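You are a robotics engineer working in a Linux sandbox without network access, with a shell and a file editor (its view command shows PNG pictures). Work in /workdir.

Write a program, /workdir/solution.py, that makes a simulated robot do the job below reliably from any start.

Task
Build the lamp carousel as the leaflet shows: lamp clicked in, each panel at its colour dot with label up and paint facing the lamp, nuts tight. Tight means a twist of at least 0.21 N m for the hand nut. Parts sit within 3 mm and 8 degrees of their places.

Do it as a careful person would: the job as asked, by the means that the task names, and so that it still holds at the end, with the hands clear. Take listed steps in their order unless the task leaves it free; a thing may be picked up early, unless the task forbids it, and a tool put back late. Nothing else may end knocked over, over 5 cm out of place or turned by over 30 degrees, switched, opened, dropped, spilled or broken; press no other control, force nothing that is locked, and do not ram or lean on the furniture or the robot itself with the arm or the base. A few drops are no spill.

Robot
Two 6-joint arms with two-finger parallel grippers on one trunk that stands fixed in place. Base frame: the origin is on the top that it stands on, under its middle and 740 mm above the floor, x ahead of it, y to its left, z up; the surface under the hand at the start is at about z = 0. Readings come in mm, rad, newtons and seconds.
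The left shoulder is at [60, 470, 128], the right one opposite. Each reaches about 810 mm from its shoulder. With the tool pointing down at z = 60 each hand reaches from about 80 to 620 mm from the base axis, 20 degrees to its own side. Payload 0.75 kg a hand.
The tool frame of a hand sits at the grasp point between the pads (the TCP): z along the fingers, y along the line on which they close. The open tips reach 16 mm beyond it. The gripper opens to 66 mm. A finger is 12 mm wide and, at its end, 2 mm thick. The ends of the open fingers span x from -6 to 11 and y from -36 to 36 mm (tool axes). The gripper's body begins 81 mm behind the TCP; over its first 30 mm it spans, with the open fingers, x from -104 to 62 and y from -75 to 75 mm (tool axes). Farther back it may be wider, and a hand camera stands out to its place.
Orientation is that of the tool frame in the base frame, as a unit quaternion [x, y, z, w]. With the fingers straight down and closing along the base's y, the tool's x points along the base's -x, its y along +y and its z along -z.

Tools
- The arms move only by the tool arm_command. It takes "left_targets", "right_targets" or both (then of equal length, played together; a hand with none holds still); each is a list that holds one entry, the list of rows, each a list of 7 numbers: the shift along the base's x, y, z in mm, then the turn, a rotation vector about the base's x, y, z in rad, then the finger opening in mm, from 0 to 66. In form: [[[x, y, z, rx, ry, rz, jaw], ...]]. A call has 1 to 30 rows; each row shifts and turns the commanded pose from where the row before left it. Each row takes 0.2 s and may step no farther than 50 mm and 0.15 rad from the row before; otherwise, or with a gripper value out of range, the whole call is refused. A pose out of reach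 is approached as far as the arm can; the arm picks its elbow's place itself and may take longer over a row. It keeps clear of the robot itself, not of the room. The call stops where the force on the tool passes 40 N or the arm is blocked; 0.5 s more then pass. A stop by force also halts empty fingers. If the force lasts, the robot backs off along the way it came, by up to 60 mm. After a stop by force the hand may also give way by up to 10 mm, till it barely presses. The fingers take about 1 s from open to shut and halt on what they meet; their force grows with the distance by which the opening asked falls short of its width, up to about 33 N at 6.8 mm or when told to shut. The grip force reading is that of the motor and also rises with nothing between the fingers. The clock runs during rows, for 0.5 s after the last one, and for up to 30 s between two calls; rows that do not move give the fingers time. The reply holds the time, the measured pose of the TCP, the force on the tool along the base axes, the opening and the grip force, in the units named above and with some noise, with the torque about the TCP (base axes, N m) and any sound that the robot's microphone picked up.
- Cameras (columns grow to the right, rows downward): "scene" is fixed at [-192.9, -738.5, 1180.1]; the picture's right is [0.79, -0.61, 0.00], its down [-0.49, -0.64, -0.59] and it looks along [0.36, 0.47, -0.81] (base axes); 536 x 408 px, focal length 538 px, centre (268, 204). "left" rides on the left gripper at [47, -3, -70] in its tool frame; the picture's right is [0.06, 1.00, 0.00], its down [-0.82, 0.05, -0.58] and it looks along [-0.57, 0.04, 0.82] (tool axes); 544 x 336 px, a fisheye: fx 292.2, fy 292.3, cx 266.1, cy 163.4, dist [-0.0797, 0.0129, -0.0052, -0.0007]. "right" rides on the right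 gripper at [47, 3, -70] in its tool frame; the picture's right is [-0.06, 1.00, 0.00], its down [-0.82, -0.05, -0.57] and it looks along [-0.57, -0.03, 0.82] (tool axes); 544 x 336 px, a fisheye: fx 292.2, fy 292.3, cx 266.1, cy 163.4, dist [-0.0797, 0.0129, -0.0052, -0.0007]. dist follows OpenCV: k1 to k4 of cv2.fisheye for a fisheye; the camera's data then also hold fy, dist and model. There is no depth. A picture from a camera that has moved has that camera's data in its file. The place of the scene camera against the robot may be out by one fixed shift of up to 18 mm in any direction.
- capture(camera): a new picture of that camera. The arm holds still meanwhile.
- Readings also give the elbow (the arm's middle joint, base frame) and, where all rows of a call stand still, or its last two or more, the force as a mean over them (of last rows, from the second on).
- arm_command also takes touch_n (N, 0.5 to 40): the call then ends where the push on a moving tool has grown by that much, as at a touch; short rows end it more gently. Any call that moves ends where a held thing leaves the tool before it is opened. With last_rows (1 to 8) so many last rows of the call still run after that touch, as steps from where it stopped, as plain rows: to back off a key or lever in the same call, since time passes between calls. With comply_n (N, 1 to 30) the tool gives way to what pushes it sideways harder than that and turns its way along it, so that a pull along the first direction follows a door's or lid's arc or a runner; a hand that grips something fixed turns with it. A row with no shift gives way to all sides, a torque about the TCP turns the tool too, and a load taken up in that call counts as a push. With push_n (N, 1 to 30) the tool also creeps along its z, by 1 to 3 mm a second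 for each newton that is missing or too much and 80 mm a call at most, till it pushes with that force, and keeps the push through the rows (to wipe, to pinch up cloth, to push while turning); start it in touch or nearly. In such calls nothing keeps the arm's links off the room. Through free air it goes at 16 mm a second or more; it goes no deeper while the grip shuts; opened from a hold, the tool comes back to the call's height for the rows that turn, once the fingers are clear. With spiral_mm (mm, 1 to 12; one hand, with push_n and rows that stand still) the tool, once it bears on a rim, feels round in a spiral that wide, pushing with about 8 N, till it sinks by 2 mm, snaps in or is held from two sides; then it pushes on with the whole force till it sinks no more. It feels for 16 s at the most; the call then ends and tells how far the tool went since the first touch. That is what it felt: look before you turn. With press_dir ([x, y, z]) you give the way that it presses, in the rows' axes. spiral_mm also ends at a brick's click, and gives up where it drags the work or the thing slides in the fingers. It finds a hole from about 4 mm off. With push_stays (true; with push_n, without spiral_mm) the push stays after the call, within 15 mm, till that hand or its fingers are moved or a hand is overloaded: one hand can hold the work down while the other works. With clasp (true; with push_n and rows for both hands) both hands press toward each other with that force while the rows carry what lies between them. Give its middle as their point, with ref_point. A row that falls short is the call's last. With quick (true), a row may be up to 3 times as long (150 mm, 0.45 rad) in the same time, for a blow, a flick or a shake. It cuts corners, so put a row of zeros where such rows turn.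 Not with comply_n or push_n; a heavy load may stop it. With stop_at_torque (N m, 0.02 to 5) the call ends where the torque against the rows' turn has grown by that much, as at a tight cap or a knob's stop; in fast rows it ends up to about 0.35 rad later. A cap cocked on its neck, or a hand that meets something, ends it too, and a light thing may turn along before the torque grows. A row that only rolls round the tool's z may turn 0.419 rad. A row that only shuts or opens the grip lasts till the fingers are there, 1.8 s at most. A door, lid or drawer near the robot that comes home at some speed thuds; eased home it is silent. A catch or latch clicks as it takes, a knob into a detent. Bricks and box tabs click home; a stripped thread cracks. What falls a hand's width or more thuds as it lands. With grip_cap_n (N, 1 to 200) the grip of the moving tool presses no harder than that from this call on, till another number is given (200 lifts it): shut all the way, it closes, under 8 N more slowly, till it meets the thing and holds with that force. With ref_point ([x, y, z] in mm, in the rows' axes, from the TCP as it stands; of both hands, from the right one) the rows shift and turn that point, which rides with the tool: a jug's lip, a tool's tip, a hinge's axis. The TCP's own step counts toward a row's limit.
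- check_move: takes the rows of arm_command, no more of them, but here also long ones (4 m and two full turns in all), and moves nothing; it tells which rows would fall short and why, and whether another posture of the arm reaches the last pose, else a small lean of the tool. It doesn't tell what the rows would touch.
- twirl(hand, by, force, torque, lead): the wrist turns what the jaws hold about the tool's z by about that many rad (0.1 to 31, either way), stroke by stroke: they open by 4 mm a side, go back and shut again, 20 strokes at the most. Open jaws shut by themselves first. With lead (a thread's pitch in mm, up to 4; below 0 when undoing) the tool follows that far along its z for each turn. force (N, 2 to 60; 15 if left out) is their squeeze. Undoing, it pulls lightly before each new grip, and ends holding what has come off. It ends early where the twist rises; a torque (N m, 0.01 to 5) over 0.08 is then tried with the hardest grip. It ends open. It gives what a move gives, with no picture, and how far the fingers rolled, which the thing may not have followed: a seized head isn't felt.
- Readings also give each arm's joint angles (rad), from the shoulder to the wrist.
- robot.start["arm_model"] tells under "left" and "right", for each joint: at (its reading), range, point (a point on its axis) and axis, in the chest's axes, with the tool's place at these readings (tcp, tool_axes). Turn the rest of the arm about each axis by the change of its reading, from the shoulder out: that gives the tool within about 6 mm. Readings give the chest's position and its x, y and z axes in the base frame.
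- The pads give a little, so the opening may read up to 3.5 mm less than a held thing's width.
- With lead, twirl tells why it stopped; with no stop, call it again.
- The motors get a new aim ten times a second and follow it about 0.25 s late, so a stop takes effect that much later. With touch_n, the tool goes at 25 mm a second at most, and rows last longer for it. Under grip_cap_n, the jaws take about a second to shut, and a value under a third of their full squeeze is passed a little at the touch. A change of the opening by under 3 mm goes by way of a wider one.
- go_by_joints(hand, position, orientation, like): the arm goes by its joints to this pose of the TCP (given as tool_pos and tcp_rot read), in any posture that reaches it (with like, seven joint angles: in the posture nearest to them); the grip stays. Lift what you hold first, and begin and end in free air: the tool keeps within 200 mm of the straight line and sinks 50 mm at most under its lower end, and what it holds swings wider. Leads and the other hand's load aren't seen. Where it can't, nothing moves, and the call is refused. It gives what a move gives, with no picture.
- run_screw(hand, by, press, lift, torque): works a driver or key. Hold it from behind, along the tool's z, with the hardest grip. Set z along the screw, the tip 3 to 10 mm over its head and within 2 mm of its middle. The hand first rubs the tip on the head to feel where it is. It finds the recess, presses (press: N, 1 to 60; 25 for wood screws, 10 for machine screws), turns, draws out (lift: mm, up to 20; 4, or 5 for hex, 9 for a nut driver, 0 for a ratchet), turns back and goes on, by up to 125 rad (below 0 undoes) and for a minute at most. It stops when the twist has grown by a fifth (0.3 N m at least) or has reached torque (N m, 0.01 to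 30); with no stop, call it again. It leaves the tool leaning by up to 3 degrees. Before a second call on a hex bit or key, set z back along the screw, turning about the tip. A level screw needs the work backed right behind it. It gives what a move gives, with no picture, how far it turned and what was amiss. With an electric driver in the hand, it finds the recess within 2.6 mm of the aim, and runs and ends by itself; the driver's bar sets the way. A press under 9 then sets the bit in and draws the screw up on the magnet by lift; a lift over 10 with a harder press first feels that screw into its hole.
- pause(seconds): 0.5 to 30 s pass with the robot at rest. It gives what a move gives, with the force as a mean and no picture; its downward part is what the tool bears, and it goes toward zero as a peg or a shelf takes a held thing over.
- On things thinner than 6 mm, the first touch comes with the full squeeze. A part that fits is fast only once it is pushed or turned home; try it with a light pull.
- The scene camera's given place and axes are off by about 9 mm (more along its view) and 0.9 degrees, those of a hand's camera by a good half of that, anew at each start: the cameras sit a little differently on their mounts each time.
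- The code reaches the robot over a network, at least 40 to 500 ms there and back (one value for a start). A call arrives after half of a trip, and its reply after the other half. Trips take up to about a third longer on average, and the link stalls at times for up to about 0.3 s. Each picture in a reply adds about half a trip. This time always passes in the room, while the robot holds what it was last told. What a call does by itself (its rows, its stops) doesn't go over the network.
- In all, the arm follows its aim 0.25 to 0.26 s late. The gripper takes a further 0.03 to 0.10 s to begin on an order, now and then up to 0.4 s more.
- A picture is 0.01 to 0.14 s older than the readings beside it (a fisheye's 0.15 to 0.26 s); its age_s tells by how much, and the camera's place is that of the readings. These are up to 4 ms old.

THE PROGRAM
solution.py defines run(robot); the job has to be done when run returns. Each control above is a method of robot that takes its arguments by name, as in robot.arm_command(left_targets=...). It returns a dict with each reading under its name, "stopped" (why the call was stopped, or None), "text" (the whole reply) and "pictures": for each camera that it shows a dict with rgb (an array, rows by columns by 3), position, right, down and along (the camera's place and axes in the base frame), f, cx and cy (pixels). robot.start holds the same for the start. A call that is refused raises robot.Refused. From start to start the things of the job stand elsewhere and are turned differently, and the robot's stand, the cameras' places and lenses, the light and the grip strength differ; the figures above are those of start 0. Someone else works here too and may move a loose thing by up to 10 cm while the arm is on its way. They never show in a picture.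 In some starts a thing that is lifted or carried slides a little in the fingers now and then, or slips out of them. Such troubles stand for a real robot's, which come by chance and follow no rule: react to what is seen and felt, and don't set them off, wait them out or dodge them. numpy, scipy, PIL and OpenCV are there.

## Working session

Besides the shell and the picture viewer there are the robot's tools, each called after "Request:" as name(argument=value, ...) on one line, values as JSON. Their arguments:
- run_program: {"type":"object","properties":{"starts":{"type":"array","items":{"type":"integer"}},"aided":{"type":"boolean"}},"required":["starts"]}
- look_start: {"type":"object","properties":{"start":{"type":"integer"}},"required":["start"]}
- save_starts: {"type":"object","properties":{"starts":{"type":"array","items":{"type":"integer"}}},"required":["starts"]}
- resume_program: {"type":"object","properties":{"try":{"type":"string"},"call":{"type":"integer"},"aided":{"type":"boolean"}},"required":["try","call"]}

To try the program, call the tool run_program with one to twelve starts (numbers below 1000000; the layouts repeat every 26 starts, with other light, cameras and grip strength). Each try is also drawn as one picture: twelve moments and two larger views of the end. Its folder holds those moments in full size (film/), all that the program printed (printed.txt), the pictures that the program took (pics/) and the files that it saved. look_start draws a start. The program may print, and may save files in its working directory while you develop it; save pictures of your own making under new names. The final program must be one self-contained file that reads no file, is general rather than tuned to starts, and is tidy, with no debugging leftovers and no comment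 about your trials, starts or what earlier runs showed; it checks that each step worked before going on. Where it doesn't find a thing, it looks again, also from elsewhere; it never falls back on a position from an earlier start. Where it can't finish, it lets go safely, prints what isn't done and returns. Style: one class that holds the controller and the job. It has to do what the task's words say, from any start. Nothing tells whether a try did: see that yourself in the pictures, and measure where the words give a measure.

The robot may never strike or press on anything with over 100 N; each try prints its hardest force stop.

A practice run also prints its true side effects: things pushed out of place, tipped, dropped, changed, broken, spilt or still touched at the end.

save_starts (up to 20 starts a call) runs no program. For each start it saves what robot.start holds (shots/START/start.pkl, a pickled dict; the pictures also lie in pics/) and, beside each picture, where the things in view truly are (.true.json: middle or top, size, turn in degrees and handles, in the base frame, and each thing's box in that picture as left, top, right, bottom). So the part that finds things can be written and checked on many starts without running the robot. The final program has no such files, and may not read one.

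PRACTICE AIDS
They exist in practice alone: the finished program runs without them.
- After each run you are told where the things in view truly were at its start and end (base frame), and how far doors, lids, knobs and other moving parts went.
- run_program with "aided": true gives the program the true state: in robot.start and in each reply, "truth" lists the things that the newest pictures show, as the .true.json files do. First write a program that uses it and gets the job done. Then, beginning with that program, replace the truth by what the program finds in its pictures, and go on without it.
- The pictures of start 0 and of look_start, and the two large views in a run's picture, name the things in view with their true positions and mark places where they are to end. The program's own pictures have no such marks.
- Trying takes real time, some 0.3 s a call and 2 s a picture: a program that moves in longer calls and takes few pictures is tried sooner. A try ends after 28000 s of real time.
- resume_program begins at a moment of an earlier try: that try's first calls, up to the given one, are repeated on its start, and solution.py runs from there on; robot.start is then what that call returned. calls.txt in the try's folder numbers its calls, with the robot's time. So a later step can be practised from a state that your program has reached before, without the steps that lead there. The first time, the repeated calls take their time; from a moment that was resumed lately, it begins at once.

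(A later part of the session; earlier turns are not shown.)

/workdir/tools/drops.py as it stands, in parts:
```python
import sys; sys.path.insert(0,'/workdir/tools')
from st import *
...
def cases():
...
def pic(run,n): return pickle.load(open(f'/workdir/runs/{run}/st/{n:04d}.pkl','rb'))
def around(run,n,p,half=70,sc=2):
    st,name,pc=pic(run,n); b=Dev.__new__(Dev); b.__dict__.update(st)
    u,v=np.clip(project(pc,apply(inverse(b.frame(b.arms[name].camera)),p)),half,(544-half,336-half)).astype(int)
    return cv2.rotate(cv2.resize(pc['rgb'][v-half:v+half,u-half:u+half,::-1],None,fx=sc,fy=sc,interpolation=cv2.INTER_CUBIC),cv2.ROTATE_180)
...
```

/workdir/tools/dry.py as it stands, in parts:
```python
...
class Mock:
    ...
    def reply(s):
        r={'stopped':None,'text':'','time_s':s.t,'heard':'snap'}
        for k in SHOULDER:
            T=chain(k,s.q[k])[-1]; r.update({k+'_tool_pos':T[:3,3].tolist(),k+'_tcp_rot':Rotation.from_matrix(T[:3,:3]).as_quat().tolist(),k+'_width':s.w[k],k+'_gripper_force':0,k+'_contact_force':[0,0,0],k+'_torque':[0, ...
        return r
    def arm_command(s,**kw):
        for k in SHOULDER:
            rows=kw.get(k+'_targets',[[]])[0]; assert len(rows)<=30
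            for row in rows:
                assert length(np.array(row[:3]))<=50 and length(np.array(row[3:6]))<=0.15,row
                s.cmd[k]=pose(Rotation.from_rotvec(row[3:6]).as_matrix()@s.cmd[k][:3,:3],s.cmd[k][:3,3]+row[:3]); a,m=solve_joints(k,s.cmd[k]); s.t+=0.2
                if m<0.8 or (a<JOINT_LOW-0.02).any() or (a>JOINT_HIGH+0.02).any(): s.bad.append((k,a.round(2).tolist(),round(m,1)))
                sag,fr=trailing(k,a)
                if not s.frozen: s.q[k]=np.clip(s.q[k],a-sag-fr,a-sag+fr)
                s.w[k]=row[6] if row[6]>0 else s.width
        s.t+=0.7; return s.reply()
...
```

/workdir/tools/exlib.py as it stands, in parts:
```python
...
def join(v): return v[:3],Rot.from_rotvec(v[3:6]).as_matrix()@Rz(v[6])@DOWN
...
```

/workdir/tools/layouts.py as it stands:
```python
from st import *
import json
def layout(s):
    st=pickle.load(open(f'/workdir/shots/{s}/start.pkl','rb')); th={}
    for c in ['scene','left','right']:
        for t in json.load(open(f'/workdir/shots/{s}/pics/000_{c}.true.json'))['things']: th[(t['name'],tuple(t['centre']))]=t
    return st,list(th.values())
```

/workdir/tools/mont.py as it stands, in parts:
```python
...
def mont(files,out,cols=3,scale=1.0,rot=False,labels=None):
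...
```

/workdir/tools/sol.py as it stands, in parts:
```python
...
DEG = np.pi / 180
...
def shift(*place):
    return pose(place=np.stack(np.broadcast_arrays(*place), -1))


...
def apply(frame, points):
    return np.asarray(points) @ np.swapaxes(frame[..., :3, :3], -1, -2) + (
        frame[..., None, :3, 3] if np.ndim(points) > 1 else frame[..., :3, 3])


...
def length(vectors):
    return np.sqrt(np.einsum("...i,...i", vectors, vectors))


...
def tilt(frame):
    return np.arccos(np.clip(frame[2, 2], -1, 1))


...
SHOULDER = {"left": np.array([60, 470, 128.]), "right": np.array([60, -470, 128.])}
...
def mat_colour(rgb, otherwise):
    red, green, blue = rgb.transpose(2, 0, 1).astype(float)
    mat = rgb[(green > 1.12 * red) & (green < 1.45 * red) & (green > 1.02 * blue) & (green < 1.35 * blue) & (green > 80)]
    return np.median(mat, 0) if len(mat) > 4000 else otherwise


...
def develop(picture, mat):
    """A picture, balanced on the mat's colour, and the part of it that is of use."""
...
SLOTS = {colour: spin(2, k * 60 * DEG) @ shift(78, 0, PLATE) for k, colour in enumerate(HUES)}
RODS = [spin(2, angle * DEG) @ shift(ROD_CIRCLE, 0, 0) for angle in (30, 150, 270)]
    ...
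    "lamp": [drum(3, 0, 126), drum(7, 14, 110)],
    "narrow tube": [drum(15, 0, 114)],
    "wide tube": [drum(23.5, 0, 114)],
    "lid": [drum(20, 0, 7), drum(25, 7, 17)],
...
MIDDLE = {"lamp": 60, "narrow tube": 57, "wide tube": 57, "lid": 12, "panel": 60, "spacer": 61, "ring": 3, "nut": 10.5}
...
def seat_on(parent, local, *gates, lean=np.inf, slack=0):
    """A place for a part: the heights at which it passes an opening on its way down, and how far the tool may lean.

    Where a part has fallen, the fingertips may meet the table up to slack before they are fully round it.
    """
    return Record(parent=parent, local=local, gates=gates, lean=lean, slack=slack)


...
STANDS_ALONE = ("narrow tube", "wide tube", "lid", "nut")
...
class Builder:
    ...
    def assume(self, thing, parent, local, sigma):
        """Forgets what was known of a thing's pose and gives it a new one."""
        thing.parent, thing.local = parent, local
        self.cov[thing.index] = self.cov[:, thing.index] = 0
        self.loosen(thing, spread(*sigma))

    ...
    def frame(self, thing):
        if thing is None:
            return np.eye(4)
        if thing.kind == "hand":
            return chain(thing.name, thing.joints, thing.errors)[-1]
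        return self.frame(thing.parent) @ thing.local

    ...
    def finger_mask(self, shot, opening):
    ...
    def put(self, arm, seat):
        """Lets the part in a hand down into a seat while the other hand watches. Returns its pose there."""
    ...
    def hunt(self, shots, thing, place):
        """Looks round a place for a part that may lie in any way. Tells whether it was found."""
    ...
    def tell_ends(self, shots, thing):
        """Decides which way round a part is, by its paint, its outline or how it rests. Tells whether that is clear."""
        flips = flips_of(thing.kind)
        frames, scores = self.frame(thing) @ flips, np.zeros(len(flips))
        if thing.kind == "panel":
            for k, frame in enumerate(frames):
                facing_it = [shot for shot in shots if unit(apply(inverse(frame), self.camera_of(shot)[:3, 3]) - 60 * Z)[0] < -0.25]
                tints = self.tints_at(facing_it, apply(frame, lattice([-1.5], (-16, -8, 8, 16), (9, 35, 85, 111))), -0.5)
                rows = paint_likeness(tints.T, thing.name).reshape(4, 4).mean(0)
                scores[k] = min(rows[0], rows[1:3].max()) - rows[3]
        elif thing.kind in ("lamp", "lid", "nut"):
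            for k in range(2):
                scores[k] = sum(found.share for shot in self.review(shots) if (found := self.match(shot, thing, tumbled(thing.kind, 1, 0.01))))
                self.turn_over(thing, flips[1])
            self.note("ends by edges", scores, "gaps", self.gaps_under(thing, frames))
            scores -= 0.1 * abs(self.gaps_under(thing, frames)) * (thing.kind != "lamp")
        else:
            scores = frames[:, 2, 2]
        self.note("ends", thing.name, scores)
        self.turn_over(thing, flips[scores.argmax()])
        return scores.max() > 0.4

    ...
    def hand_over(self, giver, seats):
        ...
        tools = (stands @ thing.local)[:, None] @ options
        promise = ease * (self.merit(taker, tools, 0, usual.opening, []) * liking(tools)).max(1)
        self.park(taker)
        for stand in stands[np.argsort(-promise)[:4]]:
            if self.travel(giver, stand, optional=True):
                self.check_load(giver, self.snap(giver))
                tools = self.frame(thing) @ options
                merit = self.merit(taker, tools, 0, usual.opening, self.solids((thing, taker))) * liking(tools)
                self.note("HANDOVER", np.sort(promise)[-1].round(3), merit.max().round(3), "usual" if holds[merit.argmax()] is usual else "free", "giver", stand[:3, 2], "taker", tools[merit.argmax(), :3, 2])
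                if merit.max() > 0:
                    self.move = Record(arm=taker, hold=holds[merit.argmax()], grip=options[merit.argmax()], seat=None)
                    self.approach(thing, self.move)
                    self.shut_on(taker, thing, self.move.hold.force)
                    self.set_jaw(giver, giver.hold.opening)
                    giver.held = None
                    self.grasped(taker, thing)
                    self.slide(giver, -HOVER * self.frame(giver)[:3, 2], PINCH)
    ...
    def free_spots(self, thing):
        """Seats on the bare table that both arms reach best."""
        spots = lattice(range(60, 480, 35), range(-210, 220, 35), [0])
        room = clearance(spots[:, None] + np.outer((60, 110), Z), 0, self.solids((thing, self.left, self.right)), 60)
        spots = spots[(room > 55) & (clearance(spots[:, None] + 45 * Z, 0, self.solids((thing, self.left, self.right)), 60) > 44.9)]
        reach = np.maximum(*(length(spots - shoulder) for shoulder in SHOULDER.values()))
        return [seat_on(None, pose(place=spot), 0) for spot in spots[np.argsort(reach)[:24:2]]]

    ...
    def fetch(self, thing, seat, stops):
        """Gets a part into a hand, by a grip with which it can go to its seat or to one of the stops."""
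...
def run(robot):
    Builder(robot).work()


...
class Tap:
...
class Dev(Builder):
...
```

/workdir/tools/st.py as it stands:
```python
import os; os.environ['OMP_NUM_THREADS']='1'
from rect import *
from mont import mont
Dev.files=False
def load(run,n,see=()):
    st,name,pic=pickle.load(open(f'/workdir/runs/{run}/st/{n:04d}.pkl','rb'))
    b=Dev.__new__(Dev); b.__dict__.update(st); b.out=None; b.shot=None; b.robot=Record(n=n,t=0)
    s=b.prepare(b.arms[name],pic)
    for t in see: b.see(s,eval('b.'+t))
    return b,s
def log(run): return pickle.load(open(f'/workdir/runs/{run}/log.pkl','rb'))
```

```bash
cd /workdir; cat > tmp/fall.py <<'E'
import sys; sys.path.insert(0,'/workdir/tools')
from drops import *
from dry import Mock, Dry
def shots_of(b,c,which):
    shots=[]
    for n in which:
        st,name,pc=pic(c.run,n); arm=b.arms[name]
        s=develop(pc,mat_colour(pc['rgb'],arm.mat)); s.arm=arm; s.joints=[a.joints for a in st['arms'].values()]; s.free&=~b.finger_mask(s,st['arms'][name].opening); s.marks=[]; s.n=n; shots.append(s)
    return shots
class H(Dev):
    def views_of(s,thing,point,count,near,far): return list(s.far if count==4 else s.near)
    def real(s,t): pass
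    def note(s,*a):
        if a[0] in('ends','ends by edges'): s.story.append(' '.join(str(x) for x in a))
        if LOUD: Dev.note(s,*a)
class M(Dry):
    def shut_on(s,arm,thing,force): s.robot.r.width=arm.hold.width-0.5; Dev.shut_on(s,arm,thing,force); s.robot.r.keep[arm.name]=s.robot.r.width
    def tell_ends(s,*a): return True
    def note(s,*a):
        if a[0]=='HANDOVER': s.story.append(f'H({a[1]},{a[2]},{a[3]})')
        if a[0]=='===': s.story.append(f'{a[2][0].upper()}{a[7]}({a[4]:.2f}) z{a[8][2]:.0f}')
        if LOUD: Dev.note(s,*a)
class Mk(Mock):
    def reply(s):
        for k,w in s.keep.items():
            if s.last.get(k)==0: s.w[k]=w
        return Mock.reply(s)
    def arm_command(s,**kw):
        for k in SHOULDER:
            if k+'_targets' in kw:
                s.last[k]=kw[k+'_targets'][0][-1][6]
                if s.last[k]: s.keep.pop(k,None)
        return Mock.arm_command(s,**kw)
LOUD='v' in sys.argv; Dev.quiet=not LOUD
known={}
for c in cases():
    if not re.search(sys.argv[1],c.name+c.run+':'+str(c.n0)): continue
    b,_=load(c.run,c.near[-1]); b.__class__=H; b.misfits=[]; b.fell_at=None; b.unseen=0; b.story=[]
    for a in b.arms.values(): a.hold=None
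    for t in b.things:
        if hasattr(t,'seat'): t.seat.slack=0
    b.far,b.near=shots_of(b,c,c.far),shots_of(b,c,c.near); t=b.things[c.index]; t0=time.process_time()
    for (r,i),f in known.items():
        if r==c.run: b.things[i].local=f
    b.assume(t,t.seat.parent,t.seat.local,(1,1,1,.01,.01,.01))
    ok=b.hunt(list(b.near),t,c.at)
    f=b.frame(t); ce=apply(f,MIDDLE[t.kind]*Z); tr=min(c.truth,key=lambda x:length(ce-x['centre'])) if c.truth else dict(centre=[0,0,0],tilt=0)
    msg=f"{c.run[9:]}:{c.n0} {c.name} {time.process_time()-t0:.0f}s {ok} d{length(ce-tr['centre']):.0f} z{ce[2]:.0f} t{tilt(f)/DEG:.0f}/{tr['tilt']} xz{f[2,0]:.1f} gate{t.seat.gates[0]}"
    if 'e' in sys.argv: msg+=' '+' '.join(b.story)
    if ok and 'm' in sys.argv:
        t0=time.process_time(); f0=t.local; sv=t.seat
        b.__class__=M; b.story=[]; st={}
        m=Mk({k+x:v for k,a in b.arms.items() for x,v in (('_tool_pos',a.command[:3,3]),('_tcp_rot',Rotation.from_matrix(a.command[:3,:3]).as_quat()))}); m.bad=[]; m.keep={}; m.last={}; b.robot=Tap(m); b.loud=LOUD
        slots={k+' panel':seat_on(b.base,s,16) for k,s in SLOTS.items()}
        seat=slots.get(t.name) or {'lamp':seat_on(b.base,shift(0,0,16),14),'narrow tube':seat_on(b.base,shift(0,0,16),126,14),'wide tube':seat_on(b.base,shift(0,0,16),126,8),'lid':seat_on(b.base,shift(0,0,123),19),'spacer':seat_on(b.base,RODS[0]@shift(0,0,16),137),'ring':seat_on(b.base,shift(0,0,138),15),'nut':seat_on(b.base,RODS[0]@shift(0,0,150),3,lean=7*DEG)}[t.kind]
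        stops=[s for s in slots.values() if s is not seat][:3] if t.kind=='panel' else b.free_spots(t) if t.kind in STANDS_ALONE else []
        try:
            b.fetch(t,seat,stops); b.story.append('final' if b.move.seat is seat else 'stop'); b.put(b.move.arm,b.move.seat)
        except (RuntimeError,LookupError) as e: b.story.append('!! '+str(e))
        msg+=f" | {time.process_time()-t0:.0f}s calls {b.robot.n} "+' '.join(b.story)+f' BAD {len(m.bad)}'
        f=f0 if t.seat.slack else f
    if length(ce-tr['centre'])<20: known.setdefault((c.run,c.index),f)
    print(msg,flush=True)
E
(python3 tmp/fall.py 'start(78|79|81)' e m > tmp/f1.txt 2>&1 &) ; timeout 570 python3 tmp/fall.py 'start(85|89|95|103)' e m > tmp/f2.txt 2>&1; cat tmp/f1.txt tmp/f2.txt | cut -c1-260
```

```text
78:45 blue panel 12s True d11 z4 t95/94 xz1.0 gate130 ends blue panel [0. 0. 0. 0.] | 7s calls 46 Lrescue(0.19) z60 H(1.255,1.325,usual) final BAD 0
78:71 lamp 9s True d9 z66 t2/0 xz0.0 gate30 ends by edges [1.5  1.32] gaps [-7.08 -5.8 ] ends lamp [1.5  1.32] | 2s calls 23 Rfinal(1.00) z101 final (no watch) BAD 0
78:98 yellow panel 10s True d10 z3 t90/90 xz1.0 gate30 ends yellow panel [0. 0. 0. 0.] | 5s calls 43 Lrescue(0.47) z60 H(2.954,3.283,usual) final BAD 0
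78:127 narrow tube 8s True d10 z57 t0/0 xz-0.0 gate30 ends narrow tube [ 1. -1.] | 6s calls 37 Rfinal(0.98) z100 final BAD 0
78:153 red panel 10s True d11 z62 t40/41 xz0.6 gate40 ends red panel [0. 0. 0. 0.] | 5s calls 28 Lrelay(0.33) z108 stop BAD 0
78:177 wide tube 9s True d9 z57 t0/0 xz0.0 gate30 ends wide tube [-1.  1.] | 5s calls 35 Rfinal(0.98) z100 final BAD 0
78:205 lid 9s True d12 z16 t2/0 xz0.0 gate30 ends by edges [1.92 1.91] gaps [3.21 9.85] ends lid [1.6  0.92] | 4s calls 24 Rfinal(1.00) z12 final BAD 0
78:231 spacer 9s True d9 z9 t86/94 xz-1.0 gate130 ends spacer [-0.08  0.08] | 6s calls 40 Rrescue(0.65) z38 H(2.404,2.704,usual) final BAD 0
79:38 blue panel 12s True d3 z59 t37/37 xz-0.6 gate40 ends blue panel [ 0.49 -0.49  0.    0.  ] | 6s calls 53 Lrescue(0.07) z83 H(0.004,0.004,free) H(1.623,2.03,usual) final BAD 0
79:64 lamp 9s False d168 z66 t0/0 xz-0.0 gate14 
79:93 yellow panel 11s True d3 z59 t38/37 xz-0.6 gate40 ends yellow panel [ 1. -1.  0.  0.] | 7s calls 58 Lrescue(0.28) z60 H(0.003,0.004,free) H(1.456,1.638,usual) final BAD 0
79:120 narrow tube 8s True d2 z13 t90/90 xz1.0 gate30 ends narrow tube [ 0.01 -0.01] | 8s calls 38 Rfinal(0.12) z100 final BAD 0
79:145 spacer 10s True d19 z33 t82/99 xz-1.0 gate130 ends spacer [-0.14  0.14] | 4s calls 27 Rfinal(0.34) z106 final BAD 0
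79:170 wide tube 11s True d2 z24 t88/92 xz-0.9 gate30 ends wide tube [ 0.03 -0.03] | 16s calls 50 Rrescue(0.90) z57 H(3.583,3.797,usual) final BAD 0
79:197 lid 11s True d3 z11 t170/168 xz-0.1 gate130 ends by edges [1.94 1.95] gaps [-3.34 -0.88] ends lid [1.58 1.85] | 11s calls 36 Rrescue(0.58) z12 H(2.297,2.672,usual) final BAD 0
79:221 spacer 10s True d4 z66 t0/0 xz-0.0 gate30 ends spacer [-1.  1.] | 4s calls 27 Rfinal(0.47) z106 final BAD 0
81:36 blue panel 12s True d2 z1 t90/90 xz1.0 gate30 ends blue panel [0. 0. 0. 0.] | 10s calls 43 Lrescue(0.12) z37 H(1.175,1.186,usual) stop BAD 0
81:63 lamp 10s True d6 z59 t1/0 xz-0.0 gate30 ends by edges [1.2  1.43] gaps [-8.92 -4.5 ] ends lamp [1.2  1.43] | 2s calls 23 Rfinal(1.00) z101 final BAD 0
81:91 yellow panel 11s True d3 z67 t4/4 xz0.1 gate30 ends yellow panel [0. 0. 0. 0.] | 5s calls 28 Lfinal(0.65) z108 final BAD 0
81:118 red panel 12s True d4 z67 t3/3 xz0.1 gate16  | 7s calls 25 Lrelay(0.52) z108 stop BAD 0
81:143 spacer 12s True d6 z66 t0/0 xz-0.0 gate30 ends spacer [-1.  1.] | 4s calls 27 Rfinal(0.52) z106 final BAD 0
81:169 wide tube 12s True d4 z26 t87/86 xz-1.0 gate40 ends wide tube [-0.06  0.06] | 15s calls 52 Rrescue(0.24) z57 H(1.843,2.229,usual) final BAD 0
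81:193 lid 12s True d7 z14 t2/0 xz0.0 gate30 ends by edges [1.97 1.95] gaps [ 5.94 -0.91] ends lid [1.37 1.85] | 5s calls 24 Rfinal(1.00) z12 final BAD 0
81:216 spacer 10s True d4 z10 t86/94 xz-0.6 gate130 ends spacer [ 0.07 -0.07] | 6s calls 41 Rrescue(0.56) z61 H(2.111,2.361,usual) final BAD 0
85:38 blue panel 11s True d4 z-1 t89/90 xz1.0 gate30 ends blue panel [0. 0. 0. 0.] | 1s calls 0 Lfinal(0.00) z108 !! no grip brings the blue panel to its place BAD 0
85:65 lamp 9s True d6 z7 t91/90 xz-0.4 gate30 ends by edges [1.17 1.37] gaps [0.15 0.18] ends lamp [1.17 1.37] | 4s calls 38 Rrescue(0.39) z21 H(3.157,3.32,usual) final BAD 0
85:95 yellow panel 12s True d103 z68 t2/90 xz-0.0 gate130 ends yellow panel [0. 0. 0. 0.] | 5s calls 41 Lrescue(0.20) z60 H(0.653,0.751,usual) stop BAD 0
85:120 narrow tube 11s True d3 z14 t90/90 xz0.8 gate30 ends narrow tube [ 0. -0.] | 5s calls 39 Rfinal(0.28) z100 final BAD 0
85:145 red panel 9s True d3 z23 t92/92 xz-1.0 gate30 ends red panel [ 0.97 -0.97  0.    0.  ] | 5s calls 40 Lrescue(0.99) z60 H(2.999,3.422,usual) final BAD 0
85:170 spacer 8s True d7 z66 t0/0 xz0.0 gate30 ends spacer [ 1. -1.] | 3s calls 26 Rfinal(0.63) z106 final BAD 0
85:195 wide tube 8s True d4 z23 t90/90 xz1.0 gate30 ends wide tube [-0.  0.] | 3s calls 14 Rrelay(0.06) z100 stop BAD 0
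85:221 orange panel 10s True d2 z7 t89/91 xz1.0 gate30 ends orange panel [0. 0. 0. 0.] | 7s calls 41 Lrescue(0.36) z37 H(2.999,3.436,usual) final BAD 0
85:247 lid 9s True d11 z17 t0/0 xz-0.0 gate30 ends by edges [1.92 1.92] gaps [ 4.47 11.36] ends lid [1.48 0.78] | 3s calls 23 Rfinal(0.99) z12 final BAD 0
85:272 green panel 12s True d3 z7 t93/93 xz-1.0 gate30 ends green panel [ 1. -1.  0.  0.] | 6s calls 42 Lrescue(0.41) z60 H(2.769,3.209,usual) final BAD 0
85:297 spacer 9s True d6 z9 t86/93 xz1.0 gate30 ends spacer [ 0.06 -0.06] | 6s calls 40 Rrescue(0.17) z14 H(2.832,2.845,usual) final BAD 0
89:36 blue panel 9s True d81 z69 t5/90 xz0.1 gate30 ends blue panel [0. 0. 0. 0.] | 2s calls 27 Lfinal(0.99) z108 final BAD 0
89:62 lamp 12s True d6 z21 t89/88 xz0.9 gate140 ends by edges [1.48 1.17] gaps [-2.83 -3.01] ends lamp [1.48 1.17] | 5s calls 40 Rrescue(0.47) z21 H(3.686,3.746,usual) final BAD 0
89:90 yellow panel 12s True d5 z2 t94/94 xz-1.0 gate30 ends yellow panel [ 1. -1.  0.  0.] | 11s calls 43 Lrescue(0.32) z60 H(2.898,3.541,usual) final BAD 0
89:117 narrow tube 9s True d4 z14 t89/90 xz-0.7 gate30 ends narrow tube [ 0.01 -0.01] | 7s calls 38 Rfinal(0.13) z100 final BAD 0
89:147 red panel 11s True d4 z15 t105/105 xz-1.0 gate30 ends red panel [ 1. -1.  0.  0.] | 9s calls 41 Lrescue(0.92) z60 H(2.774,3.182,usual) final BAD 0
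89:171 spacer 9s True d5 z60 t0/0 xz-0.0 gate30 ends spacer [ 1. -1.] | 3s calls 27 Lfinal(0.62) z106 final BAD 0
89:194 wide tube 12s True d3 z24 t90/90 xz0.8 gate30 ends wide tube [-0.  0.] | 21s calls 49 Rrescue(1.00) z57 H(3.399,3.458,usual) final (no watch) BAD 0
89:222 orange panel 10s True d9 z65 t10/4 xz0.2 gate30 ends orange panel [0. 0. 0. 0.] | 3s calls 28 Lfinal(0.90) z108 final BAD 0
89:246 lid 11s True d8 z16 t4/0 xz-0.1 gate30 ends by edges [1.92 1.93] gaps [1.79 8.05] ends lid [1.72 1.09] | 7s calls 24 Rfinal(0.97) z12 final BAD 0
89:269 green panel 13s True d4 z55 t36/37 xz-0.6 gate50 ends green panel [ 1. -1.  0.  0.] | 5s calls 29 Lfinal(0.59) z108 final BAD 0
89:296 spacer 12s True d4 z65 t0/0 xz-0.0 gate30 ends spacer [ 1. -1.] | 6s calls 26 Rfinal(0.41) z106 final BAD 0
95:38 blue panel 14s True d17 z57 t88/84 xz0.1 gate30 ends blue panel [-0.95  0.47  0.    0.  ] | 5s calls 43 Rrescue(0.46) z60 H(2.445,2.514,usual) final BAD 0
95:63 lamp 11s True d2 z6 t90/90 xz-0.7 gate30 ends by edges [1.2  1.48] gaps [-1.76 -1.8 ] ends lamp [1.2  1.48] | 5s calls 36 Rrescue(0.49) z21 H(3.502,3.503,usual) final BAD 0
95:90 yellow panel 10s True d3 z69 t47/48 xz0.1 gate100 ends yellow panel [0. 0. 0. 0.] | 6s calls 41 Lrescue(0.72) z37 H(3.09,3.118,usual) final BAD 0
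95:115 narrow tube 10s True d3 z21 t80/99 xz0.7 gate30 ends narrow tube [ 0.16 -0.16] | 12s calls 52 Rrescue(0.91) z57 H(2.871,2.919,usual) final BAD 0
95:144 red panel 10s True d29 z66 t2/34 xz-0.0 gate30 ends red panel [0. 0. 0. 0.] | 5s calls 27 Lrelay(0.52) z108 stop (no watch) BAD 0
95:170 spacer 11s False d53 z67 t0/0 xz-0.0 gate30 
95:195 wide tube 10s True d3 z22 t90/90 xz-1.0 gate30 ends wide tube [ 0. -0.] | 16s calls 52 Rrescue(0.98) z57 H(2.696,3.037,usual) final BAD 0
95:219 lid 10s True d5 z5 t177/180 xz0.0 gate30 ends by edges [1.97 1.87] gaps [-1.88 -8.81] ends lid [1.8 1. ] | 11s calls 40 Lrescue(0.63) z12 H(2.326,2.541,usual) final BAD 0
95:243 spacer 12s True d2 z6 t90/90 xz0.9 gate30 ends spacer [-0.  0.] | 7s calls 40 Rrescue(0.47) z38 H(2.489,2.619,usual) final BAD 0
103:36 blue panel 13s True d5 z11 t90/90 xz-0.9 gate30 ends blue panel [ 0.92 -0.94  0.    0.  ] | 1s calls 0 Lfinal(0.00) z108 !! no grip brings the blue panel to its place BAD 0
103:61 lamp 12s True d5 z67 t1/0 xz-0.0 gate14  | 2s calls 23 Rfinal(0.92) z101 final BAD 0
```

```bash
cd /workdir; cat > tmp/v.py <<'E'
import sys; sys.path.insert(0,'/workdir/tools')
from drops import *
ims=[];lab=[]
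for c in cases():
    if not re.search(sys.argv[1],c.name+c.run+':'+str(c.n0)): continue
    t=c.truth[0]; print(c.run,c.n0,c.at,t)
    for n in (c.far[0],c.near[0],c.near[-1]):
        ims.append(around(c.run,n,np.array(t['centre']),*( (110,1.5) if n==c.far[0] else (160,1.03)))[:329,:329]); lab.append(f"{c.run[9:]}:{n} {c.name[:6]}")
mont(ims,'/workdir/tmp/m.png',6,labels=lab)
E
python3 tmp/v.py '85:38|103:36|79:64|95:170|95:219|85:95|89:36|95:144' | cut -c1-330
```

```text
022_start79 64 [305. -39.  47.] {'name': 'xenon lamp', 'centre': [304.0, -38.0, 79.0], 'size': [14.0, 14.0, 126.0], 'yaw': -78.0, 'tilt': 0, 'foot_top_z': [16.0, 142.0]}
022_start85 38 [138. 163.  51.] {'name': 'blue exposure panel', 'centre': [84.0, 97.0, 2.0], 'size': [50.0, 3.0, 120.0], 'yaw': -21.0, 'tilt': 90, 'foot_top_z': [0.0, 3.0]}
022_start85 95 [131. 345. 145.] {'name': 'yellow exposure panel', 'centre': [187.0, 402.0, 25.0], 'size': [50.0, 3.0, 120.0], 'yaw': -67.0, 'tilt': 90, 'foot_top_z': [0.0, 50.0]}
022_start89 36 [172. 184.  68.] {'name': 'blue exposure panel', 'centre': [103.0, 176.0, 6.0], 'size': [50.0, 3.0, 120.0], 'yaw': -113.0, 'tilt': 90, 'foot_top_z': [0.0, 11.0]}
022_start95 144 [266. 240. 109.] {'name': 'red exposure panel', 'centre': [236.0, 231.0, 73.0], 'size': [50.0, 3.0, 120.0], 'yaw': -68.0, 'tilt': 34, 'foot_top_z': [20.0, 126.0]}
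022_start95 170 [354. -71. 127.] {'name': 'spacer tube', 'centre': [353.0, -71.0, 93.0], 'size': [14.0, 14.0, 122.0], 'yaw': -53.0, 'tilt': 0, 'foot_top_z': [32.0, 154.0]}
022_start95 219 [170.  -3. 190.] {'name': 'filter lid', 'centre': [134.0, 24.0, 9.0], 'size': [50.0, 50.0, 17.0], 'yaw': -62.0, 'tilt': 180, 'foot_top_z': [0.0, 17.0]}
022_start103 36 [186. 174.  54.] {'name': 'blue exposure panel', 'centre': [194.0, 98.0, 11.0], 'size': [50.0, 3.0, 120.0], 'yaw': 166.0, 'tilt': 90, 'foot_top_z': [0.0, 21.0]}
```

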